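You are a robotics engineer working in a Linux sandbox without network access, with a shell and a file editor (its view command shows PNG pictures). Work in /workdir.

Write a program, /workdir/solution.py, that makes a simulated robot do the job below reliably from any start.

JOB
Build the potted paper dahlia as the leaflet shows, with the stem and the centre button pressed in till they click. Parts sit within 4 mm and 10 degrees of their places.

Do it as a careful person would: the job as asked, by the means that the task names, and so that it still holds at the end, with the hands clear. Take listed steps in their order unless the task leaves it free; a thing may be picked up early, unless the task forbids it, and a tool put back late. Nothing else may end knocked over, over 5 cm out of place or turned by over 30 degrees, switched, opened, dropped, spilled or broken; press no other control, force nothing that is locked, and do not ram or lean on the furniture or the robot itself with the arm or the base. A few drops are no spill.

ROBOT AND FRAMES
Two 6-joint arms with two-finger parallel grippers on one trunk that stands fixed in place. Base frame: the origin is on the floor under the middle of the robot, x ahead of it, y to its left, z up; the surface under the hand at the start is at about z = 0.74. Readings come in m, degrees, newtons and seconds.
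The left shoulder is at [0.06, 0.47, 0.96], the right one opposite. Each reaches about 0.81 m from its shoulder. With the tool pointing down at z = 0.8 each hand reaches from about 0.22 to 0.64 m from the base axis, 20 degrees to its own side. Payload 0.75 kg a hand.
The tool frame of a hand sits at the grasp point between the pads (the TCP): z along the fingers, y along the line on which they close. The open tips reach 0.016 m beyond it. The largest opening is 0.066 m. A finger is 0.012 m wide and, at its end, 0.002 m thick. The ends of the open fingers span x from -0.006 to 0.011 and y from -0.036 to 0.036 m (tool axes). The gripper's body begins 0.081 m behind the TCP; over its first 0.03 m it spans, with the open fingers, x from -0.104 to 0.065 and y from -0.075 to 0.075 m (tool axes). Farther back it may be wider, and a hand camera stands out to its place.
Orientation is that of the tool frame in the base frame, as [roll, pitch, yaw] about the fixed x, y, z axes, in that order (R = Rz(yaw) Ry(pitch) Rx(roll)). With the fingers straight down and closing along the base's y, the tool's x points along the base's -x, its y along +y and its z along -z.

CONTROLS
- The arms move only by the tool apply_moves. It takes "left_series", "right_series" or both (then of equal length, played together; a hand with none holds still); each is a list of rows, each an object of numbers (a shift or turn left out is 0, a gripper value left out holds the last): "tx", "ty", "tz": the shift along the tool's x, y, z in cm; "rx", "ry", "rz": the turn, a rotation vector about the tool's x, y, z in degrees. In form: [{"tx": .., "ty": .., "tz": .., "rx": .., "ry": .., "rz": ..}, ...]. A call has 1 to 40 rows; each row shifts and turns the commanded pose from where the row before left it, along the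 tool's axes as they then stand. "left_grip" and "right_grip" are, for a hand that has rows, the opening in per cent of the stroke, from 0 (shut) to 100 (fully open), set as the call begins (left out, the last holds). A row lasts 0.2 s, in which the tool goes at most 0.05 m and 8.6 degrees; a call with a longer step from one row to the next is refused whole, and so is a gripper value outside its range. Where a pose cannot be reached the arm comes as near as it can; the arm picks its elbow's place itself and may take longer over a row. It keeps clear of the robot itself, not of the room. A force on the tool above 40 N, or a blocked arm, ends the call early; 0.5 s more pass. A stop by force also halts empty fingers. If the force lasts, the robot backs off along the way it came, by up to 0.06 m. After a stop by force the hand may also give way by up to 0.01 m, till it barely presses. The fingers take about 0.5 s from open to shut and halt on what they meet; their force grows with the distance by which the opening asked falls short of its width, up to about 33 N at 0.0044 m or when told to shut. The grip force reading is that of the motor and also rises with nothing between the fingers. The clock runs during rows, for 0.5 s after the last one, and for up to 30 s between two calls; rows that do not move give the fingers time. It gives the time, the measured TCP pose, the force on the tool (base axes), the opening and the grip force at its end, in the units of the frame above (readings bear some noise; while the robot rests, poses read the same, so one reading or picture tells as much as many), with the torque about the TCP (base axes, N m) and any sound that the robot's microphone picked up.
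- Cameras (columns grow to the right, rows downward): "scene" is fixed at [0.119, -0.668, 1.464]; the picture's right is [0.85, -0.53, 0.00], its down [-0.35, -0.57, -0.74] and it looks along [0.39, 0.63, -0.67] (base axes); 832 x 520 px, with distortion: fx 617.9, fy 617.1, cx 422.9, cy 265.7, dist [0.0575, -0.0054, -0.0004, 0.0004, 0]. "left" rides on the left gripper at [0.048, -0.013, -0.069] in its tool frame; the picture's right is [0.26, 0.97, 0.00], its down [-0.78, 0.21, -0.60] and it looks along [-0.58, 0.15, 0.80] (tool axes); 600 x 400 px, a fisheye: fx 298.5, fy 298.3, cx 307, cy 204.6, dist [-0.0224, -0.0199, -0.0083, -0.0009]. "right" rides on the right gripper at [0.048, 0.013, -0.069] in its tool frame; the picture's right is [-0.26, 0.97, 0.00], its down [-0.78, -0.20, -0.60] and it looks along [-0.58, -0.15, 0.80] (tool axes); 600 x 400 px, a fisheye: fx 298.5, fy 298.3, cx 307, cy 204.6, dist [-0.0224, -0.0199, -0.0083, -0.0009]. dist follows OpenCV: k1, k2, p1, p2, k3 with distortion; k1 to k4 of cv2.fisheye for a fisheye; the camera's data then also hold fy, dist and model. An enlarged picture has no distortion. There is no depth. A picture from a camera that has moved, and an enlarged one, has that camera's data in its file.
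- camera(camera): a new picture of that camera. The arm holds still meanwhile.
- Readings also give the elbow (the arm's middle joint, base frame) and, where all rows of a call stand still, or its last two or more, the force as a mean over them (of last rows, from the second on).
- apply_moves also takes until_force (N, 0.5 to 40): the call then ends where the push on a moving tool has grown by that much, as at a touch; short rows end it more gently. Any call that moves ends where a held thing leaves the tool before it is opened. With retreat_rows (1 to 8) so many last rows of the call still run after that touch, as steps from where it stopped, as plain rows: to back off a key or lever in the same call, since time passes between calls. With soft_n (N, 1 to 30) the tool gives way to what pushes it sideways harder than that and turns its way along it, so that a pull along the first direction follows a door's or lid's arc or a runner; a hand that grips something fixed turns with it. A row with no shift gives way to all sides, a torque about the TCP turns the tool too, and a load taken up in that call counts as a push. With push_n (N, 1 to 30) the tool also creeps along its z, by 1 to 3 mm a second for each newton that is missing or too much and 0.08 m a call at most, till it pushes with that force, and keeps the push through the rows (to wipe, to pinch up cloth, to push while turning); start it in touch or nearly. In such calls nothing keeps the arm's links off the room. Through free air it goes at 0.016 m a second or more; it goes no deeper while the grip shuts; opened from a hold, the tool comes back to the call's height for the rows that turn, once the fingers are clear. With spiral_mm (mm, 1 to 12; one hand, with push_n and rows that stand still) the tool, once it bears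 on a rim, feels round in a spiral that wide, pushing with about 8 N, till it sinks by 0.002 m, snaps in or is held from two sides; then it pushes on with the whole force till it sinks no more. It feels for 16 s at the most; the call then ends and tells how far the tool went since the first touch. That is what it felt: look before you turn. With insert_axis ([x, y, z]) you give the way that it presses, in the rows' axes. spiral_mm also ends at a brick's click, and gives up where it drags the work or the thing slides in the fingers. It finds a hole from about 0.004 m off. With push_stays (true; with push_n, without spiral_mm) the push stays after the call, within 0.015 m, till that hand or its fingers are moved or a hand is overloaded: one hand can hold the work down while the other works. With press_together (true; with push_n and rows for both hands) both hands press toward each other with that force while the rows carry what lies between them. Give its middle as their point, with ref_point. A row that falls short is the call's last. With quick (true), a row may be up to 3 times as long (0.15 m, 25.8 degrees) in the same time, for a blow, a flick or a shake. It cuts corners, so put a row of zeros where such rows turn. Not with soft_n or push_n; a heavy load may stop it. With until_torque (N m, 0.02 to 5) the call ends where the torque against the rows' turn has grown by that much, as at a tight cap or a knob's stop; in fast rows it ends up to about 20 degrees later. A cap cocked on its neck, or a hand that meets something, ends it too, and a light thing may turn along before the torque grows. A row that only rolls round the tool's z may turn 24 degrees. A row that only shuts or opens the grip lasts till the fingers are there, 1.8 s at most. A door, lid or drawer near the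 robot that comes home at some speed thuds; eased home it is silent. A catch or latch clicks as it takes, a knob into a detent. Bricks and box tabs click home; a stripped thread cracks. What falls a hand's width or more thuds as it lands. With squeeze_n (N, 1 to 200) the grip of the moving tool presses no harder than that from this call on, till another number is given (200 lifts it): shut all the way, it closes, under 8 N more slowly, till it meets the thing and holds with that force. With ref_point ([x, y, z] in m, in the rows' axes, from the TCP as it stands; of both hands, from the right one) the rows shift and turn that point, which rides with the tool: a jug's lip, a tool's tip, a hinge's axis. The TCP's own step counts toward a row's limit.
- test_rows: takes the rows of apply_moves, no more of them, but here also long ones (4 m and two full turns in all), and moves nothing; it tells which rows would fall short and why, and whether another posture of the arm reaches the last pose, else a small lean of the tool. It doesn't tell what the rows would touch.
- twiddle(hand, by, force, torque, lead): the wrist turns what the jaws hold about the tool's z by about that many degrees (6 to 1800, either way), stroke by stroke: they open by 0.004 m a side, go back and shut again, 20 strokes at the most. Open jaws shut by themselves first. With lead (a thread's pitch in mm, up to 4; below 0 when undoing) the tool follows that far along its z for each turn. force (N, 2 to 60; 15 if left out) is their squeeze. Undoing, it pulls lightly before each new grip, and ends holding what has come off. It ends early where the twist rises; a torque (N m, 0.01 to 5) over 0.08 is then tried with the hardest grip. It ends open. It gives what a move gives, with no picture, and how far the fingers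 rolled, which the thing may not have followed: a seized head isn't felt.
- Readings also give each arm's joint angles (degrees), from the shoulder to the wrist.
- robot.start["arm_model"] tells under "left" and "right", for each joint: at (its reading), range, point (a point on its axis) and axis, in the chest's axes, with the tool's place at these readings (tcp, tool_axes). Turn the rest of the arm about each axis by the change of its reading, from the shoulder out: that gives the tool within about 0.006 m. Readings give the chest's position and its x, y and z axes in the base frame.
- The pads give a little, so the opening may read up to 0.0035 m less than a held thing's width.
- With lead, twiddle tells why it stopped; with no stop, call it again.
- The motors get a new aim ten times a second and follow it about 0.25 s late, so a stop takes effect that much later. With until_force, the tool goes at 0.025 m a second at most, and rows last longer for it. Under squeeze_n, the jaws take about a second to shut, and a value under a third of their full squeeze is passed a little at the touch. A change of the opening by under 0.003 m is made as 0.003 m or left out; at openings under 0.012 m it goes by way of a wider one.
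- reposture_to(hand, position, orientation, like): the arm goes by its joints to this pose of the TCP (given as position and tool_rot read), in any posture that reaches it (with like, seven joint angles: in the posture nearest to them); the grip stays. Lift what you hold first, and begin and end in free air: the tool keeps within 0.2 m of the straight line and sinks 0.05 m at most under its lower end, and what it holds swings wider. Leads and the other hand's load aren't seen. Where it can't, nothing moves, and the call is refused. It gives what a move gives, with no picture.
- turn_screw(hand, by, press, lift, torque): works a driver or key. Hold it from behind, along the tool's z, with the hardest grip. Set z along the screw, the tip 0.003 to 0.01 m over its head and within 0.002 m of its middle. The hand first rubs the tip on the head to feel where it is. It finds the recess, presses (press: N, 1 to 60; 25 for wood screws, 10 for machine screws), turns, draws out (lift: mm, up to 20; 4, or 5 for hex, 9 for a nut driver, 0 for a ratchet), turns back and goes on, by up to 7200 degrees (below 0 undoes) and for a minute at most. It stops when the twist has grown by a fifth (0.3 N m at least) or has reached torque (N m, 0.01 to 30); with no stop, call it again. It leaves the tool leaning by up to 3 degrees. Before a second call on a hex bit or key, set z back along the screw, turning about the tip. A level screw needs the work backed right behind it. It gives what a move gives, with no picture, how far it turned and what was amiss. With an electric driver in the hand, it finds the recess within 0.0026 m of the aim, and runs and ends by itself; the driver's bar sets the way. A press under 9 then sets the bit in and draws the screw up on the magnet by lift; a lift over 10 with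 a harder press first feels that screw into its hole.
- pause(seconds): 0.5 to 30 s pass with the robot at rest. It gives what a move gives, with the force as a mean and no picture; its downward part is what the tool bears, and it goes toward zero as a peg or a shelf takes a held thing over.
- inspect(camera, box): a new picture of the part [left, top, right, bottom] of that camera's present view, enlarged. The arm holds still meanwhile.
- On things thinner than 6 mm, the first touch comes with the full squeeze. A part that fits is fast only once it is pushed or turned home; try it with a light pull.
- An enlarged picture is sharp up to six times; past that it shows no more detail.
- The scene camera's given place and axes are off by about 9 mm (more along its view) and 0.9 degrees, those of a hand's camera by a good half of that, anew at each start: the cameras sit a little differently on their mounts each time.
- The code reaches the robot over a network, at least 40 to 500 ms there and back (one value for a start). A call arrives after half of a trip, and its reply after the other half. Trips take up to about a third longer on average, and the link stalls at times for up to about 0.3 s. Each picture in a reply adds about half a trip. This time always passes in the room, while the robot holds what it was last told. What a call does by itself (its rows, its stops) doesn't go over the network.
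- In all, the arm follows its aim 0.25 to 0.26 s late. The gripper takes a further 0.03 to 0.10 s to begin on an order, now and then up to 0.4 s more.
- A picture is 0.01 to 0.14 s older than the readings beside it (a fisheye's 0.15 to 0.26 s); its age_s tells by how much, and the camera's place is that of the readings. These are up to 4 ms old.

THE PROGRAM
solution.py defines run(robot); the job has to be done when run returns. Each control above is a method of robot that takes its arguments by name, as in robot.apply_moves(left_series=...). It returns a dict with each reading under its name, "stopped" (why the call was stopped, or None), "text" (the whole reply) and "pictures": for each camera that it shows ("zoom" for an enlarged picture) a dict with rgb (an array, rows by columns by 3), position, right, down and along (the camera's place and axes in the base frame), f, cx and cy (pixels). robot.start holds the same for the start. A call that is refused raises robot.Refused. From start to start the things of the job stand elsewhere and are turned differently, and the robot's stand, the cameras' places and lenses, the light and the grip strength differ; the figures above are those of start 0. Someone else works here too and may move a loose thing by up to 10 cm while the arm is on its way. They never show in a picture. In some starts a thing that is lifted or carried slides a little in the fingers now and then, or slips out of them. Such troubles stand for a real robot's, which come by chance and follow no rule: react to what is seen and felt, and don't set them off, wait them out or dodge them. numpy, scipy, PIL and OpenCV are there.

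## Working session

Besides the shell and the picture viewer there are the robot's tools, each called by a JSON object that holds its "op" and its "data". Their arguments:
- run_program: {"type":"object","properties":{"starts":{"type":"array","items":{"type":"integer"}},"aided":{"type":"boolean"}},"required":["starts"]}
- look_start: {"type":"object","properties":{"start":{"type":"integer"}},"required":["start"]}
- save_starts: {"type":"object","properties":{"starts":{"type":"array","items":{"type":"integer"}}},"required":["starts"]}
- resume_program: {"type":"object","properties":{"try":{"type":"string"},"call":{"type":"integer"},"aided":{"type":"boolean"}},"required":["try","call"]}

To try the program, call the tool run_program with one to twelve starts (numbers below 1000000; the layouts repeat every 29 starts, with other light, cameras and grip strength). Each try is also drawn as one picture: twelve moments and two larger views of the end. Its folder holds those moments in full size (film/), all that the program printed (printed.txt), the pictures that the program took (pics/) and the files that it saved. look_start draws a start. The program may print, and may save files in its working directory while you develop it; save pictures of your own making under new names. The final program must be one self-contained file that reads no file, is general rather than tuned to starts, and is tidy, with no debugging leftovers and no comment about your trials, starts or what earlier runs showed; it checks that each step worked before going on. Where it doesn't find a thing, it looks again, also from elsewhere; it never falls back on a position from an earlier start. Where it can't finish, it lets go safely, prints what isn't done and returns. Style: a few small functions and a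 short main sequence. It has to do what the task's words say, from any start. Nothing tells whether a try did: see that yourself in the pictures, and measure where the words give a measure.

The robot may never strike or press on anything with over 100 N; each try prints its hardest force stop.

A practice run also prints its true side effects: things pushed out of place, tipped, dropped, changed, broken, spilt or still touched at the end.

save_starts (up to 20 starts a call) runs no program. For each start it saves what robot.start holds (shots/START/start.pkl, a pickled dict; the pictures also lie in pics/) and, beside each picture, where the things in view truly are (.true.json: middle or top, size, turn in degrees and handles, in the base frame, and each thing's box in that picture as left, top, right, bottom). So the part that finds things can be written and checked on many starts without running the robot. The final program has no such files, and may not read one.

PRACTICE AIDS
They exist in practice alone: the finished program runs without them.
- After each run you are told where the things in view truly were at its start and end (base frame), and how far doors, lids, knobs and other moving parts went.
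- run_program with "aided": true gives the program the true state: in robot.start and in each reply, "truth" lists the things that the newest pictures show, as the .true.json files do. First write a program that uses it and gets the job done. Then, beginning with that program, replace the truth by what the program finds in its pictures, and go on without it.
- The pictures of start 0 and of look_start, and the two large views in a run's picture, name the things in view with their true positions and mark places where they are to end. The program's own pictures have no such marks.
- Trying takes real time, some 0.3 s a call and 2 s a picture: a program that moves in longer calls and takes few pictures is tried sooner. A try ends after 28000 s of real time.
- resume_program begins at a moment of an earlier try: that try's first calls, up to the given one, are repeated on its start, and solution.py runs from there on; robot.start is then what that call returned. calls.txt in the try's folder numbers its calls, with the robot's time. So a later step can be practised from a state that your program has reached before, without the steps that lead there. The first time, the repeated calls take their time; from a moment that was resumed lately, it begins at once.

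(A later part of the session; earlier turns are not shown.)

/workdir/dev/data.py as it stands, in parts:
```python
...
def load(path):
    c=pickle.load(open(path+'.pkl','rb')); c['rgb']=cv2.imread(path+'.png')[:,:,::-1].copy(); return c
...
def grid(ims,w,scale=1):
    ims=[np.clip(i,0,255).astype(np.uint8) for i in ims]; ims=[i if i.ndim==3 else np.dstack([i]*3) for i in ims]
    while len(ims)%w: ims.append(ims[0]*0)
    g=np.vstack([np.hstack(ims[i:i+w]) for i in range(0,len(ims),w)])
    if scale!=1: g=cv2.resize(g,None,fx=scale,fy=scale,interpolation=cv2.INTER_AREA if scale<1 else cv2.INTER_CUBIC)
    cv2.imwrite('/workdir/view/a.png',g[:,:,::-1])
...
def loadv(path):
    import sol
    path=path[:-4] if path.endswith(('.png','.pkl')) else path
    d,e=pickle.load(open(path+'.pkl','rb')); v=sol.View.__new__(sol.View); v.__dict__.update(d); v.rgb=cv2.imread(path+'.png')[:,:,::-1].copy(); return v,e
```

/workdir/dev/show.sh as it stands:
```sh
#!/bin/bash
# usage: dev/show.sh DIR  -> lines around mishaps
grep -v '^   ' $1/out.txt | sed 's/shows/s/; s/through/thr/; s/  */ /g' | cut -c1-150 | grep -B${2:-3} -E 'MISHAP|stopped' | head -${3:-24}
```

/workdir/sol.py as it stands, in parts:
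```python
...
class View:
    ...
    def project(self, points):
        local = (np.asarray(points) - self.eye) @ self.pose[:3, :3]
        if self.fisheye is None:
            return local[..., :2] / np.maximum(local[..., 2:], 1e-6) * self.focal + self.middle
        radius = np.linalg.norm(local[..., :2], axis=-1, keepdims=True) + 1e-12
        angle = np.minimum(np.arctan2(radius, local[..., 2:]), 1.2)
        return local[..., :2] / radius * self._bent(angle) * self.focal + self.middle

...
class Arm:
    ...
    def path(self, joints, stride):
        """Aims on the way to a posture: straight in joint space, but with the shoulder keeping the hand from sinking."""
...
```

```bash
cd /workdir && cat > dev/t47.py <<'E'
# stem entries: miss along the descent
import sys,re,glob,numpy as np
np.set_printoptions(precision=1,suppress=True,linewidth=220)
num=lambda s:[float(x) for x in re.findall(r'-?\d+\.?\d*',s)]
for d in sys.argv[1:]:
    L=open(d+'/out.txt').read().split('\n'); S=[(float(l.split()[0]),num(l)[1:]) for l in open(d+'/steps.txt') if l.split()[1]=='l']
    t0=None
    for l in L:
        if re.match(r'\d+ hole ',l): t0=int(l.split()[0]); h=num(l)[1:]
        elif re.match(r'\d+ entry',l) and t0:
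            t1=int(l.split()[0]); s=np.array([v for t,v in S if t0+0.5<t<=t1+0.6]); base=s[:,0].min()+8
            s=s[s[:,0].argmax()+1:]; z=s[:,0]+s[:,3]-base
            at=lambda hh: s[np.argmax(z<hh),1:3]
            print(d[5:].replace('_start','_'),'OK ' if num(l)[3]<4 else 'BAD','hole',np.array(h[:2]),'lean',np.array(h[3:5]),'miss@14',at(14),'@8',at(8),'@4.5',at(4.5),'zend %.1f Fmax %.1f'%(z.min(),s[:,9].max())); t0=None
E
python dev/t47.py runs/03[346]_* | sed 's/  */ /g'
```

```text
033_29 BAD hole [0.5 1.6] lean [ 1.9 -0.2] miss@14 [0.3 0.8] @8 [-0.6 0.7] @4.5 [-1.1 1.4] zend 1.2 Fmax 11.7
033_29 OK hole [ 1.1 -5.1] lean [-2.6 -0.9] miss@14 [-0.7 -0.5] @8 [-1.1 0.7] @4.5 [-0.4 0.5] zend -8.2 Fmax 2.7
033_31 BAD hole [ 0.6 -0.6] lean [-0.1 -0.1] miss@14 [-0.8 -0.8] @8 [-1.9 -0.1] @4.5 [-1.8 0.3] zend 1.1 Fmax 11.3
033_31 OK hole [ 1.8 -10.1] lean [-4.4 -1.6] miss@14 [-2.1 0.9] @8 [-2. 1.] @4.5 [ 0.3 -0.2] zend -5.8 Fmax 3.9
033_33 OK hole [-1. 0.] lean [ 0.5 -0. ] miss@14 [-0.9 0.8] @8 [-1.3 0.6] @4.5 [-1.6 1.1] zend -4.2 Fmax 2.7
033_35 OK hole [ 0.3 -5.2] lean [ 1. -0.3] miss@14 [0.3 0.1] @8 [0. 0.6] @4.5 [0.2 0.4] zend -8.5 Fmax 2.8
033_36 OK hole [ 3.2 -10.6] lean [ 0. -0.3] miss@14 [-1.2 0.1] @8 [-0.5 0.5] @4.5 [-0.9 0.6] zend -6.9 Fmax 2.8
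033_37 BAD hole [-0.8 1.8] lean [1.8 0. ] miss@14 [-0.8 -0.6] @8 [-1.8 0.4] @4.5 [-2.1 1.2] zend 0.8 Fmax 13.4
033_37 OK hole [-0.1 -6.6] lean [-2.5 -0.9] miss@14 [-1.1 0.8] @8 [-0.8 1.1] @4.5 [-0.8 1. ] zend -7.5 Fmax 2.9
033_41 BAD hole [-1.8 2.7] lean [2.5 0.1] miss@14 [-0.9 0.7] @8 [-1. 1.3] @4.5 [-1. 0.8] zend 2.9 Fmax 12.5
033_41 OK hole [-0.3 -5.2] lean [-2.6 -0.7] miss@14 [0.1 0.4] @8 [-0.1 0.7] @4.5 [-0.6 1.4] zend -7.2 Fmax 3.3
033_42 OK hole [-0.2 1.2] lean [ 1.2 -0. ] miss@14 [-1.2 0.5] @8 [-1.4 0.5] @4.5 [-0.9 0.5] zend -7.1 Fmax 2.7
034_30 OK hole [-1. -2.1] lean [ 1. -0.3] miss@14 [ 0.2 -0.6] @8 [-0.4 -0.2] @4.5 [-0.7 -0.1] zend -9.6 Fmax 2.4
034_32 OK hole [ 0.9 -1.5] lean [ 0.6 -1.2] miss@14 [-2.1 0.4] @8 [-2.1 1.8] @4.5 [-1.3 1.6] zend -6.7 Fmax 2.7
034_38 OK hole [ 0.4 -0.7] lean [ 0.1 -0.2] miss@14 [ 0.2 -0.2] @8 [-1.1 0.7] @4.5 [-0.9 0.5] zend -8.3 Fmax 2.4
034_39 OK hole [-0.3 -2.9] lean [ 1.3 -0.9] miss@14 [-1.9 -0.9] @8 [-1.2 -0.1] @4.5 [-1.5 0.1] zend -8.7 Fmax 2.9
034_40 OK hole [ 0.2 -6.4] lean [0.6 0.7] miss@14 [-1.7 0.8] @8 [0.1 0.1] @4.5 [0.5 0. ] zend -7.2 Fmax 3.3
034_43 BAD hole [-2.2 1.3] lean [1.6 0.6] miss@14 [-0.7 0.3] @8 [-1.8 1.2] @4.5 [-1.5 1. ] zend 0.3 Fmax 6.3
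034_43 OK hole [-0.8 -4.1] lean [-1.5 -1.1] miss@14 [-1.2 1.1] @8 [-1.6 1.5] @4.5 [ 0.3 -0.5] zend -5.6 Fmax 2.8
034_44 BAD hole [ 1.1 -4.6] lean [ 1.9 -0.5] miss@14 [0.2 0.9] @8 [-1.5 0.7] @4.5 [1.1 1.2] zend 5.1 Fmax 16.3
034_44 OK hole [ 3.8 -12.8] lean [-2.2 -2. ] miss@14 [-1.9 0.1] @8 [-2.7 0.1] @4.5 [-0.7 0.1] zend -6.2 Fmax 3.5
034_45 OK hole [-0.1 -1.6] lean [1.3 0.1] miss@14 [-0.2 0.3] @8 [ 0.6 -0. ] @4.5 [ 0.6 -0.1] zend -8.4 Fmax 3.6
034_46 BAD hole [-3.4 0.6] lean [ 0.6 -0.3] miss@14 [-0.8 0.9] @8 [-0.8 1. ] @4.5 [-0.8 0.7] zend 1.3 Fmax 10.2
034_46 OK hole [-2.8 -7.8] lean [-3.2 -1.1] miss@14 [-2. 0.7] @8 [-1.5 0. ] @4.5 [ 1.4 -2.1] zend -9.0 Fmax 4.1
034_47 OK hole [-0.6 2.8] lean [0. 0.1] miss@14 [-1.5 0.7] @8 [-1.3 1.3] @4.5 [-0. 0.5] zend -7.3 Fmax 2.3
034_48 OK hole [-1.3 -0.5] lean [ 1.1 -0.1] miss@14 [-1.1 0.2] @8 [-1.4 0.5] @4.5 [-1.3 0.8] zend -9.7 Fmax 2.7
036_58 OK hole [ 0.2 -2.4] lean [ 1. -0.2] miss@14 [-0.1 0.5] @8 [-1.2 1.4] @4.5 [-1.1 1.5] zend -7.0 Fmax 2.7
036_59 OK hole [0.2 1. ] lean [1.5 0.3] miss@14 [-0.5 0.5] @8 [-1.1 1.2] @4.5 [-1.2 0.4] zend -9.7 Fmax 2.5
036_60 OK hole [ 0.8 -2.1] lean [ 1.3 -0.8] miss@14 [-0.9 -1.1] @8 [-1.9 1.6] @4.5 [-3.4 2.4] zend -9.2 Fmax 2.4
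036_61 OK hole [-0.3 -5.6] lean [ 0.5 -0.7] miss@14 [-1.2 -0. ] @8 [-1.5 0.1] @4.5 [-1. 0.9] zend -6.0 Fmax 3.1
036_62 OK hole [-0.1 -1.8] lean [ 1.1 -0.1] miss@14 [-0.4 0.3] @8 [-0.4 0.1] @4.5 [-0.6 0.4] zend -9.6 Fmax 3.1
036_63 OK hole [ 1. -0.2] lean [ 2.8 -0.7] miss@14 [-0.8 -0.2] @8 [-1.7 -0. ] @4.5 [-2. 0.1] zend -8.9 Fmax 2.2
036_64 OK hole [ 0.3 -1.4] lean [-0.2 -0.1] miss@14 [0.9 0.2] @8 [ 0.2 -0.6] @4.5 [-0.1 -0.3] zend -7.4 Fmax 2.8
036_65 OK hole [ 0.4 -1.3] lean [4.8 0.9] miss@14 [-1.8 0.2] @8 [0.4 0. ] @4.5 [0.6 0. ] zend -6.8 Fmax 2.6
036_70 OK hole [-0.1 1.6] lean [ 1. -0.] miss@14 [0.2 0.6] @8 [-1.6 1.2] @4.5 [-1.5 1.4] zend -7.1 Fmax 2.8
036_73 BAD hole [-2.4 -2.6] lean [1.7 1.6] miss@14 [-0. 0.4] @8 [-2. 1.3] @4.5 [-2.1 1.1] zend 1.6 Fmax 11.8
036_73 BAD hole [ 0.2 -12.9] lean [-3.3 -0.7] miss@14 [-2.6 0.5] @8 [-0.4 0.2] @4.5 [ 3.6 -0.2] zend 2.6 Fmax 13.8
036_75 OK hole [-0. -0.7] lean [0.8 0.2] miss@14 [-0.2 -0.1] @8 [-0.7 0.6] @4.5 [-0.7 0.7] zend -7.2 Fmax 2.8
036_77 BAD hole [-0.5 -1.3] lean [ 1.1 -0.6] miss@14 [-1.2 1.5] @8 [-1.6 2. ] @4.5 [-1.9 1.8] zend 1.7 Fmax 11.1
036_77 BAD hole [ 0.4 -10.9] lean [-4.6 -1.7] miss@14 [-3.3 2.9] @8 [-0.2 0.1] @4.5 [ 0.6 -0.8] zend 2.1 Fmax 11.0
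036_77 BAD hole [ 0.2 -15.4] lean [-7.3 -1.3] miss@14 [-2.4 2.1] @8 [-0.7 0.9] @4.5 [ 0.3 -0.4] zend 2.4 Fmax 9.8
```

```bash
cd /workdir && python - <<'E'
import pickle
T=pickle.load(open('runs/036_start77/v/021.truth','rb')); T=T['things'] if isinstance(T,dict) else T
for x in T:
    if x['name'] in('flower stem','weighted clay pot'): print(x)
import sys; sys.path.insert(0,'dev')
from data import *
ims=[]
for n in ('021','022','025','026'):
    v,e=loadv(f'runs/036_start77/v/{n}_hole.png'); im=v.rgb.copy()
    for p in e['ends']: cv2.circle(im,tuple(np.round(v.project(p)).astype(int)),3,(255,0,0),-1)
    c=e['hole']+0.0059*np.c_[np.cos(np.arange(0,6.3,.2)),np.sin(np.arange(0,6.3,.2)),np.zeros(32)]
    for p in c: cv2.circle(im,tuple(np.round(v.project(p)).astype(int)),1,(255,0,0),-1)
    ims.append(im)
grid(ims,2,0.9)
E
```

```text
{'name': 'weighted clay pot', 'centre': [0.365, 0.005, 0.765], 'size': [0.088, 0.088, 0.05], 'yaw': 94.0, 'tilt': 0, 'foot_top_z': [0.74, 0.79]}
{'name': 'flower stem', 'centre': [0.365, 0.008, 0.922], 'size': [0.008, 0.008, 0.221], 'yaw': -11.0, 'tilt': 1, 'foot_top_z': [0.811, 1.032]}
```

View /workdir/view/a.png

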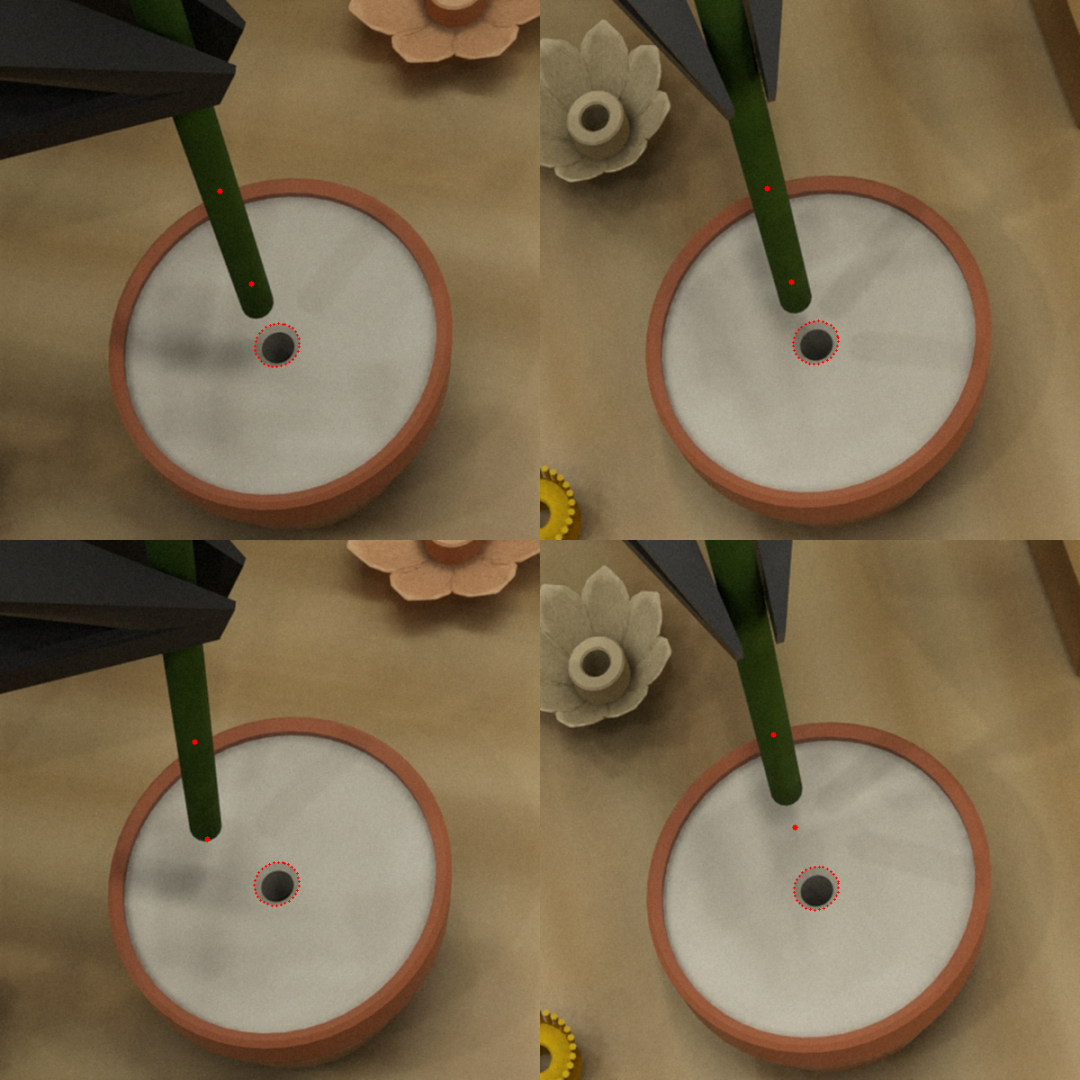

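```bash
cd /workdir && grep -v '^   ' runs/036_start60/out.txt | sed 's/array//g; s/  */ /g' | cut -c1-150 | awk '/thread button/{f=1} f' | head -24; echo; dev/show.sh runs/036_start59 5 8; echo; for d in runs/03[346]_*; do awk '/thread button/{f=1} f' $d/out.txt | grep -E 'release|pressed' | sed 's/  */ /g' | tr '\n' ' ' | sed "s|^|${d#runs/} |; s/_start/_/"; echo; done | grep . | cut -c1-130
```

```text
2193 === thread button left 9.7 30 -12.1 30 0.3743 0.0125
2197 177_top shows 1.476 off [ 0.1 -0.1 0. ]
2219 178_hover name button shows 2.565 off [-0.31 0.32 0.13] T TRUE felt [508 79 795] yaw -75.0 tilt 0
2229 gripped 0.018 [ 1.39 -2.02 1.12]
2233 179_hold shows 2.698 through 0.1915 moved [ 1.67 -1.25 -0.35] at [ 7.88 -0.51 -7.67] T TRUE felt [508 79 795] yaw -75.0 tilt 0
2239 turn -21.58 -21.58 0
2249 180_hold shows 2.473 through 0.1998 moved [-0.01 0.05 0.25] at [ 7.99 -0.54 -7.9 ] T TRUE stamen [509 79 961] yaw 179.0 tilt 0
2259 entry [ 1.23 0.37 -1.27]
2276 release False 0 [ 4.52 -2.49 -8.7 ]
2285 181_cap shows 1.496
2297 pressed False [ -0.39 0.1 -10.32]
2300 MISHAP there was no click
2381 survey [0.39 0.1 0.79] [0.62 0.15 0.74]
2381 parts lost [] built 15 []
2392 200_cap shows 0.3332
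2392 MISHAP the button is not on the stem
2477 survey [0.39 0.1 0.79] [0.62 0.15 0.74]
2477 parts lost [] built 15 []
2489 219_cap shows 0.3459
2489 MISHAP the button is not on the stem
2574 survey [0.39 0.1 0.79] [0.62 0.15 0.74]
2574 parts lost [] built 15 []
2587 238_cap shows 0.3513
2587 MISHAP the button is not on the stem

169 hole [0.25 1.04 0. ] [1.53 0.27 0. ]
187 entry [-1.17 0.3 -1.68]
198 planted False [ 5.03 -6.05 -32.13]
223 023_top s 1.41 off [ 1.8 -2.6 0. ]
250 pressed False [ 3.26 -0.36 -2.02]
254 MISHAP there was no click
--
1719 release True 1.493 [0.71 0.42 0.25]

033_29 2449 release True 0 [-0.01 -0.31 -1.83] 
033_33 1974 release True 0 [ 0.08 -0.26 -0.02] 
033_35 1920 release True 0 [0.95 0.27 0.02] 
033_36 2408 release True 0 [ 1.1 -1.12 -2.34] 
033_37 2004 release True 0 [ 0.16 -0.17 -2.23] 
033_41 1788 release True 0 [ 0.1 0.9 -1.19] 
033_42 2350 release True 0 [1.05 0.73 0.54] 
034_30 2274 release True 0 [ 0.08 -0.54 -1.93] 
034_32 2403 release True 0 [-1.17 0.5 -1.6 ] 
034_38 1903 release True 0 [ 1.15 0.6 -1.82] 
034_39 2008 release True 0 [ 0.46 -0.63 0.49] 
034_40 1798 release True 0 [1.22 0.03 1.11] 
034_43 2395 release True 0 [ 1.54 -0.38 -0.87] 
034_44 3561 release True 0 [ 0.29 -1.33 -0.56] 
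034_45 2866 release True 0 [ 1.59 -2.56 -6.95] 
034_46 2053 release True 0 [-0.44 0.7 -1.99] 
034_47 2086 release True 0 [-0.33 0.36 1.48] 
036_58 2273 release False 0 [-0.7 -3.65 -6.6 ] 2305 pressed True [-1.71 -0.53 -2.9 ] 
036_59 2250 release True 0 [ 1.56 0.29 -2.16] 
036_60 2276 release False 0 [ 4.52 -2.49 -8.7 ] 2297 pressed False [ -0.39 0.1 -10.32] 
036_61 2083 release True 0 [ 1.95 -0.7 0.42] 
036_62 2700 release True 0 [ 2.21 2.07 -8.1 ] 
036_63 2272 release True 0 [ 1.74 -3.79 -9.94] 
036_64 1731 release True 0 [-0.1 1.43 0.21] 
036_65 2117 release True 0 [-0.22 -0.58 -1.29] 
036_70 2370 release True 0 [ 2.16 -1.42 -0.37] 
036_75 2029 release True 0 [ 0.55 0.46 -1.13] 
```

```bash
cd /workdir && f(){ awk -v a=$2 -v b=$3 '$1>a && $1<b' runs/$1/steps.txt | sed 's/  */ /g; s/\[[^]]*\] \[/&/; ' | awk '{print}' | cut -c1-90; }; f 036_start60 2256 2278; echo; f 036_start60 2286 2298;  python - <<'E'
import sys; sys.path.insert(0,'dev')
from data import *
grid([cv2.imread(f'runs/036_start60/v/{n}.png')[:,:,::-1] for n in ('180_hold','181_cap','200_cap')],3,0.7)
E
```

```text
2256.5 l 980.9 [ 1.75 -0.6 1.58] [-0.18 -0.73 -0.05] [0.6, -1.8, 5.2] 0.018
2257.7 l 979.2 [ 1.8 -0.17 -0.17] [-0.16 -0.62 -0.18] [3.6, -3.4, 7.5] 0.0184
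2259.0 l 977.6 [ 1.23 0.37 -1.27] [-0.15 -0.56 0.11] [3.2, -2.5, 5.6] 0.018
2260.7 l 976.4 [ 0.68 -0.66 -0.08] [-0.2 -0.38 -0.14] [3.3, -3.0, 9.4] 0.0173
2261.7 l 976.2 [ 0.7 -0.12 -0.09] [-0.39 -0.66 -0.28] [-0.1, -1.0, 9.6] 0.0173
2262.4 l 976.1 [0.28 0.15 0.06] [-0.14 -0.71 -0.1 ] [2.0, -3.0, 9.9] 0.0173
2263.2 l 976.1 [0.14 0.18 0.04] [-0.13 -0.62 0.01] [1.6, -1.8, 10.6] 0.0173
2263.9 l 976.1 [-0.83 0.96 -0.07] [-0.03 -0.43 0.07] [0.2, -0.4, 11.5] 0.0173
2264.7 l 976.1 [-0.81 0.98 0.05] [-0.03 -0.45 0.17] [3.4, -2.4, 12.5] 0.0173
2265.4 l 976.1 [-0.62 0.35 -0.16] [-0.12 -0.5 -0.2 ] [2.4, -2.8, 13.5] 0.0173
2266.2 l 975.9 [-0.96 0.81 -0.06] [-0.03 -0.41 -0.14] [0.3, 0.1, 14.5] 0.0173
2267.0 l 975.8 [-0.96 0.81 0.02] [-0.03 -0.41 -0.14] [0.0, -0.2, 14.1] 0.0173
2267.7 l 975.8 [-1.2 0.81 -0.01] [ 0.08 -0.12 -0.06] [-0.7, 1.1, 14.3] 0.0173
2268.5 l 975.8 [-0.78 0.44 0.09] [-0.01 -0.2 -0.13] [3.4, -2.8, 17.9] 0.0173
2269.3 l 975.9 [-0.33 0.19 -0.28] [-0.11 -0.3 -0.09] [4.2, -4.1, 19.4] 0.0173
2270.6 l 975.6 [ -3.37 2.02 -10.27] [0.88 1.1 0.17] [1.0, -1.0, 15.9] 0.0153
2271.4 l 965.4 [-1.93 0.78 -0.2 ] [0.51 0.74 0.03] [-1.2, 1.1, 21.2] 0.0153
2272.2 l 965.2 [-1.59 0.64 -0.34] [ 0.5 0.65 -0.08] [-3.8, 3.7, 25.2] 0.0153
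2272.9 l 964.9 [-2. 1.12 -0.19] [0.59 0.73 0.08] [-5.5, 5.2, 22.7] 0.0153
2273.7 l 964.7 [-1.99 1.15 -0.01] [0.59 0.72 0.19] [-6.8, 6.7, 22.7] 0.0153
2274.4 l 964.8 [-1.93 1.21 -0.12] [0.68 0.8 0.25] [-6.8, 6.6, 24.2] 0.0153
2275.2 l 964.7 [-1.92 0.85 -0.12] [0.61 0.93 0.09] [-8.4, 8.0, 25.3] 0.0153
2276.3 l 964.6 [ 3.39 -2.86 2.82] [-0.02 -0.31 -0.17] [-4.8, 5.3, 4.7] 0.0153

2286.9 l 1014.9 [-1.75 2.24 3.21] [-0.32 -0.26 0.37] [-4.5, 5.6, -2.4] 0.0048
2287.6 l 1006.5 [0.24 0.22 8.66] [-0.78 -0.73 0.35] [1.1, -0.6, 2.4] 0.0048
2288.5 l 1000.9 [ 1.06 -1.04 5.75] [-0.68 -0.77 0.33] [0.5, -1.7, 1.8] 0.0048
2289.3 l 997.1 [ 0.7 -0.48 1.74] [-0.56 -0.61 0.32] [1.8, -0.9, 1.2] 0.0048
2290.0 l 994.6 [ 0.44 -0.3 -1.7 ] [-0.37 -0.53 0.18] [1.7, -1.8, 1.4] 0.0048
2290.8 l 992.9 [ 0.16 -0.31 -0.79] [-0.37 -0.53 0.17] [2.6, -2.8, 1.7] 0.0048
2291.5 l 991.2 [-0.13 -0.12 -1.98] [-0.26 -0.44 0.1 ] [2.8, -2.9, 2.0] 0.0048
2292.3 l 989.5 [-0.15 0.21 -1.74] [-0.17 -0.36 0.15] [2.3, -3.4, 1.7] 0.0048
2293.1 l 987.8 [-0.38 -0.07 -5.11] [ 0.02 0.1 -0.15] [3.7, -2.3, 1.5] 0.0048
2293.8 l 982.6 [-0.72 0.74 -3.32] [-0.05 0.14 0.39] [2.1, -3.1, 2.3] 0.0048
2294.6 l 979.3 [ 0.19 0.89 -3.64] [-0.07 -0.08 0.45] [3.5, -4.2, 7.1] 0.0044
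2295.3 l 975.7 [ 0.24 0.97 -0.28] [-0.08 -0.18 0.44] [3.1, -2.3, 6.6] 0.0044
2296.3 l 975.4 [-1.53 1.98 -2.61] [0.15 0.4 0.56] [-0.4, 1.3, 2.3] 0.0048
2297.1 l 972.8 [-0.24 -0.12 3.39] [-0.32 -0.04 0.28] [-0.2, 1.2, 1.2] 0.0048
2297.9 l 980.2 [0.39 0.1 1.54] [-0.02 -0.11 0.25] [-2.6, 2.9, -2.6] 0.0048
```

View /workdir/view/a.png

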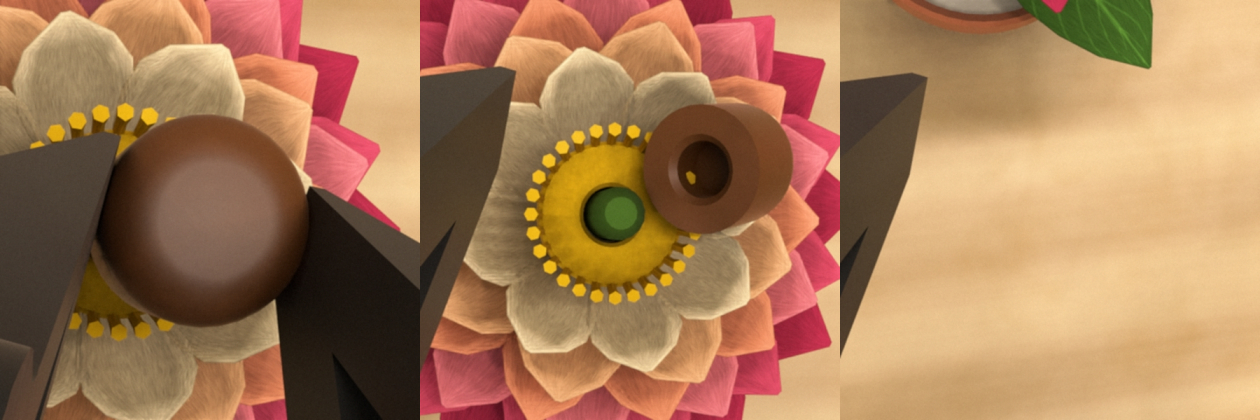

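```bash
cd /workdir && cat > dev/st.sh <<'E'
#!/bin/bash
# usage: dev/st.sh RUN t0 t1 -> compact step log (time, z actual, miss x y z, force, gap)
python - "$@" <<'P'
import sys,re
for l in open(f'/workdir/runs/{sys.argv[1]}/steps.txt'):
    w=l.split()
    if float(sys.argv[2])<float(w[0])<float(sys.argv[3]):
        v=[float(x) for x in re.findall(r'-?\d+\.?\d*',l)]
        print('%.0f%s z%.1f m(%.1f %.1f %.1f) F(%.0f %.0f %.0f) g%.1f'%(v[0],w[1],v[1]+v[4],*v[2:5],*v[8:11],v[11]*1000),end=' | ')
print()
P
E
chmod +x dev/st.sh; dev/st.sh 036_start64 1712 1732; dev/st.sh 036_start62 2676 2701; dev/st.sh 036_start58 2250 2274;dev/st.sh 036_start58 2290 2306; echo; dev/st.sh 036_start59 187 199; dev/st.sh 036_start59 230 251; grep -E 'pressed|planted' runs/03[346]_*/out.txt | sed 's/  */ /g; s|runs/||; s|/out.txt:| |; s/_start/_/' | tr '\n' ';'
```

```text
1712l z990.3 m(0.4 0.3 0.5) F(6 -8 2) g18.0 | 1714l z988.9 m(1.1 1.5 0.8) F(5 -8 1) g18.0 | 1715l z986.9 m(1.1 0.3 0.9) F(5 -8 2) g18.0 | 1716l z986.2 m(1.0 1.3 0.2) F(4 -5 -0) g18.0 | 1717l z987.6 m(0.8 0.5 1.6) F(6 -8 2) g18.0 | 1718l z987.0 m(0.1 1.9 1.0) F(-1 2 -2) g18.0 | 1720l z987.6 m(-0.1 0.4 1.6) F(2 -4 1) g18.0 | 1721l z986.0 m(0.1 0.6 2.2) F(-2 3 -1) g18.0 | 1722l z984.5 m(0.5 -0.3 3.3) F(0 -1 0) g18.0 | 1723l z981.2 m(0.2 -1.1 1.7) F(3 -4 2) g18.0 | 1725l z977.1 m(1.0 0.1 -0.7) F(4 -6 1) g18.0 | 1726l z975.7 m(1.3 0.1 -0.3) F(2 -2 0) g18.0 | 1728l z975.5 m(0.4 -0.3 -0.2) F(5 -6 4) g17.4 | 1728l z975.4 m(0.6 -0.4 -0.1) F(4 -5 5) g17.4 | 1729l z975.3 m(0.1 -0.4 -0.1) F(3 -5 7) g17.4 | 1730l z974.7 m(-1.2 1.4 -0.5) F(3 -4 5) g17.4 | 1731l z974.7 m(-1.3 1.2 -0.0) F(-2 3 -2) g17.4 | 
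2677r z975.6 m(0.0 0.5 -2.1) F(2 2 2) g18.1 | 2678r z974.3 m(0.4 0.4 -2.4) F(3 2 3) g18.1 | 2680r z974.0 m(0.1 -0.0 -0.2) F(3 2 4) g17.8 | 2681r z973.7 m(-0.4 0.1 -0.3) F(-1 -0 3) g17.8 | 2682r z973.7 m(-0.4 0.1 -0.0) F(1 1 6) g17.8 | 2683r z973.6 m(-0.9 -0.2 -0.1) F(-1 -1 5) g17.8 | 2684r z973.3 m(-0.8 -0.2 -0.3) F(0 -1 8) g17.8 | 2685r z973.3 m(-0.6 -0.2 -0.0) F(-2 -1 7) g17.8 | 2686r z973.2 m(-0.1 -0.1 -0.1) F(4 3 13) g17.8 | 2688r z973.3 m(-0.7 -0.0 0.1) F(-2 -1 11) g17.8 | 2688r z973.2 m(-0.0 -0.2 -0.1) F(0 0 14) g17.8 | 2690r z973.2 m(-0.5 -0.2 -0.0) F(4 3 16) g17.8 | 2690r z973.2 m(-0.8 -0.4 -0.0) F(-1 -0 15) g17.8 | 2692r z973.1 m(-0.8 -0.6 -0.1) F(-2 0 16) g17.8 | 2692r z973.1 m(-0.8 -0.6 -0.0) F(2 3 18) g17.8 | 2694r z973.0 m(-0.9 -0.8 -0.1) F(0 2 17) g17.8 | 2694r z972.9 m(-0.9 -0.8 -0.1) F(2 3 19) g17.8 | 2696r z972.6 m(-1.0 -1.1 -0.3) F(-1 1 19) g17.4 | 2696r z972.5 m(-1.0 -1.2 -0.1) F(3 3 21) g17.4 | 2698r z972.0 m(-1.1 -1.2 -0.5) F(-2 -1 23) g17.8 | 2699r z969.4 m(-0.9 -1.8 -2.6) F(-4 -2 21) g17.8 | 2700r z967.1 m(1.9 2.2 -2.4) F(-1 0 3) g17.8 | 
2251l z985.3 m(-0.5 0.1 -2.6) F(-0 -0 1) g18.4 | 2252l z980.7 m(-1.0 0.1 -2.2) F(-3 3 1) g18.4 | 2253l z980.7 m(-1.4 -1.2 -0.5) F(-1 2 2) g18.4 | 2254l z979.6 m(-1.2 -2.1 0.1) F(2 -3 7) g18.4 | 2256l z978.0 m(-1.4 -1.7 0.1) F(-2 2 3) g18.4 | 2257l z974.0 m(0.3 1.4 -3.0) F(2 -1 1) g17.3 | 2258l z973.2 m(1.4 0.6 -0.8) F(-1 2 4) g17.3 | 2259l z972.7 m(1.3 0.6 -0.5) F(0 0 5) g17.3 | 2260l z972.6 m(1.3 0.7 -0.1) F(1 -0 8) g17.3 | 2261l z972.5 m(1.5 0.5 -0.1) F(0 1 11) g17.3 | 2261l z972.5 m(1.4 0.5 0.0) F(-2 3 12) g17.3 | 2262l z972.4 m(1.4 0.6 -0.1) F(4 -4 16) g17.3 | 2263l z972.3 m(1.1 1.0 -0.1) F(-2 3 12) g17.3 | 2264l z972.2 m(1.2 0.9 -0.1) F(3 -2 16) g17.3 | 2265l z972.1 m(1.2 0.9 -0.1) F(4 -2 16) g17.3 | 2266l z971.9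 m(1.1 1.1 -0.2) F(2 -0 15) g17.3 | 2266l z971.7 m(1.1 1.4 -0.2) F(0 1 17) g17.3 | 2267l z970.9 m(1.2 1.9 -0.8) F(-1 4 16) g17.3 | 2268l z970.7 m(1.4 1.7 -0.2) F(3 -3 20) g17.3 | 2269l z970.2 m(0.8 1.7 -0.5) F(4 -3 21) g17.3 | 2270l z969.8 m(0.9 1.6 -0.4) F(2 2 24) g17.3 | 2270l z969.7 m(0.7 2.4 -0.1) F(0 4 23) g17.3 | 2271l z969.6 m(0.9 2.4 -0.1) F(-1 4 24) g17.3 | 2272l z969.6 m(0.8 2.4 -0.0) F(2 1 26) g17.3 | 2273l z969.9 m(0.1 -2.3 0.2) F(-3 7 0) g17.3 | 
2293l z1015.0 m(0.8 0.5 -0.7) F(1 -4 2) g4.8 | 2294l z1008.0 m(1.1 0.2 0.9) F(2 -4 2) g4.8 | 2295l z999.8 m(1.2 0.5 -1.5) F(2 -4 2) g4.8 | 2296l z996.6 m(0.8 1.1 -0.8) F(2 -4 3) g4.8 | 2296l z995.9 m(0.5 -0.1 1.1) F(2 -5 2) g4.8 | 2297l z993.3 m(0.1 -0.1 0.3) F(2 -4 2) g4.8 | 2298l z992.1 m(-0.1 -0.3 0.8) F(2 -3 2) g4.8 | 2299l z989.6 m(-0.5 -0.1 0.1) F(2 -4 3) g4.8 | 2300l z989.2 m(-0.0 -0.2 -0.4) F(1 -0 -0) g4.8 | 2301l z986.7 m(-0.5 0.7 -2.5) F(1 -4 2) g4.8 | 2301l z985.2 m(-1.0 0.9 -1.5) F(0 -0 2) g4.8 | 2302l z984.3 m(-1.7 0.6 -0.9) F(0 0 1) g4.8 | 2303l z983.4 m(-1.6 -0.1 -0.9) F(1 -2 6) g4.8 | 2304l z983.3 m(-1.4 -0.5 -0.1) F(-1 3 10) g4.8 | 2305l z983.6 m(-1.2 -0.4 0.3) F(-3 6 1) g4.8 | 2306l z989.1 m(0.7 0.2 1.5) F(-2 6 -2) g4.8 | 

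187l z862.0 m(-1.2 0.3 -1.7) F(-3 3 2) g6.7 | 188l z857.4 m(0.7 -0.7 1.0) F(-3 3 2) g6.7 | 189l z855.1 m(2.0 -1.7 2.4) F(-3 1 1) g6.7 | 190l z855.7 m(3.1 -3.3 5.5) F(-3 4 5) g6.7 | 191l z855.6 m(3.4 -3.8 7.1) F(-3 3 7) g6.7 | 192l z855.5 m(4.7 -4.8 8.7) F(-1 2 8) g6.7 | 192l z855.4 m(5.3 -5.4 10.2) F(-1 2 10) g6.7 | 193l z855.6 m(-0.1 -0.3 0.1) F(1 -1 6) g6.7 | 194l z848.3 m(-2.0 2.9 -7.4) F(1 -1 1) g6.7 | 195l z841.5 m(-3.4 3.9 -6.7) F(-1 1 4) g6.7 | 196l z841.1 m(-2.0 1.8 -0.3) F(-4 5 10) g6.7 | 197l z840.3 m(-0.9 1.2 -0.8) F(-6 5 13) g6.7 | 198l z839.2 m(-1.2 1.0 -1.1) F(-6 6 13) g6.5 | 198l z839.7 m(-0.3 -0.6 0.5) F(-4 4 4) g6.5 | 
231l z979.2 m(-0.2 0.3 -3.0) F(0 -2 2) g2.0 | 232l z978.7 m(-0.3 0.5 -1.8) F(2 -2 2) g2.0 | 232l z978.7 m(-0.3 0.1 -0.8) F(1 -1 1) g2.0 | 233l z976.2 m(0.1 -0.6 -2.5) F(2 -4 6) g2.0 | 234l z976.1 m(0.1 -0.9 -0.1) F(3 -5 10) g2.0 | 235l z976.0 m(-0.1 -0.5 -0.1) F(0 -2 8) g2.0 | 236l z975.9 m(-0.1 -0.7 -0.1) F(3 -4 10) g2.0 | 237l z975.5 m(-0.3 -0.6 -0.4) F(0 -2 10) g2.0 | 238l z975.3 m(-0.4 -0.3 -0.2) F(1 -1 12) g2.0 | 238l z973.9 m(-2.3 0.7 -1.4) F(1 -1 12) g2.0 | 239l z973.8 m(-2.4 0.9 -0.1) F(-4 3 12) g2.0 | 240l z973.7 m(-2.3 0.6 -0.1) F(-3 2 14) g2.0 | 241l z973.6 m(-2.2 0.6 -0.1) F(-5 6 13) g2.0 | 242l z973.6 m(-1.8 0.2 0.0) F(-4 5 16) g2.0 | 243l z973.8 m(-1.4 -0.2 0.2) F(-3 4 17) g2.2 | 244l z973.8 m(-1.3 -0.1 -0.0) F(-5 5 16) g2.2 | 244l z973.7 m(-1.6 0.3 -0.1) F(-5 7 18) g2.2 | 245l z973.7 m(-1.1 -0.3 0.0) F(-2 -1 20) g2.2 | 246l z973.6 m(-0.9 -0.3 -0.1) F(-6 5 23) g2.2 | 247l z973.5 m(-1.4 0.1 -0.1) F(-5 6 21) g2.2 | 248l z973.5 m(-1.6 -0.0 -0.0) F(-3 2 24) g2.2 | 249l z973.2 m(-0.9 -0.4 -0.3) F(-1 -2 27) g2.2 | 250l z974.5 m(3.5 -0.5 1.3) F(-4 4 1) g2.2 | 251l z980.8 m(0.8 -0.8 2.3) F(-3 3 -3) g2.0 | 
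033_29 373 planted True [ 0.68 -2.46 -36.51];033_31 638 planted True [ 1.28 -0.14 -32.08];033_33 455 planted True [ 2.51 -1.7 -31.56];033_35 222 planted True [ 1.57 -1.95 -29.54];033_36 240 planted True [ 2.61 -1.46 -28.73];033_37 272 planted False [ 3.33 -3.25 -32.77];033_37 316 pressed True [-0.69 -0.13 -2.04];033_41 256 planted True [ 1.46 -2.06 -38.92];033_42 318 planted False [ 1.4 -2.53 -35.79];033_42 368 pressed True [ 0.1 -0.58 -1.23];034_30 202 planted False [ 1.88 0.75 -47.37];034_30 243 pressed True [-0.88 1.3 -0.98];034_32 224 planted True [ 3.1 -4.02 -31.18];034_38 203 planted True [ 2.12 -1.54 -31.43];034_39 285 planted False [ 3.62 -4.86 -30.61];034_39 334 pressed True [ 3.16 -3.23 1.54];034_40 190 planted False [ 2.02 -3.16 -29.88];034_40 232 pressed True [ 2.79 -1.83 2.03];034_43 317 planted True [ 1.04 -2.4 -37.45];034_44 334 planted True [ 1.24 -0.25 -28.14];034_45 217 planted True [ 0.74 1.02 -32.57];034_46 267 planted False [ 2.66 -0.71 -35.33];034_46 308 pressed True [-0.25 0.55 0.94];034_47 195 planted False [ 2.72 -4.1 -33.09];034_47 234 pressed True [-0.4 -0.77 1.48];034_48 191 planted True [ 4.38 -4.35 -35.24];036_58 198 planted True [ 3.46 -1.34 -32.68];036_58 2305 pressed True [-1.71 -0.53 -2.9 ];036_59 198 planted False [ 5.03 -6.05 -32.13];036_59 250 pressed False [ 3.26 -0.36 -2.02];036_59 391 pressed True [ 0.73 -3.11 0.17];036_60 189 planted True [ 2.5 -2.99 -32.97];036_60 2297 pressed False [ -0.39 0.1 -10.32];036_61 208 planted True [ 1.93 -2.71 -30.38];036_62 228 planted True [ 2.65 -1.32 -31.61];036_63 250 planted True [ 2.35 -2.8 -31.22];036_64 199 planted True [ 1.38 -0.83 -31.21];036_65 212 planted True [ 0.01 -0.35 -24.87];036_70 211 planted True [ 3.04 -4.32 -32.19];036_75 219 planted True [ 1.52 -1.68 -31.49];
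```

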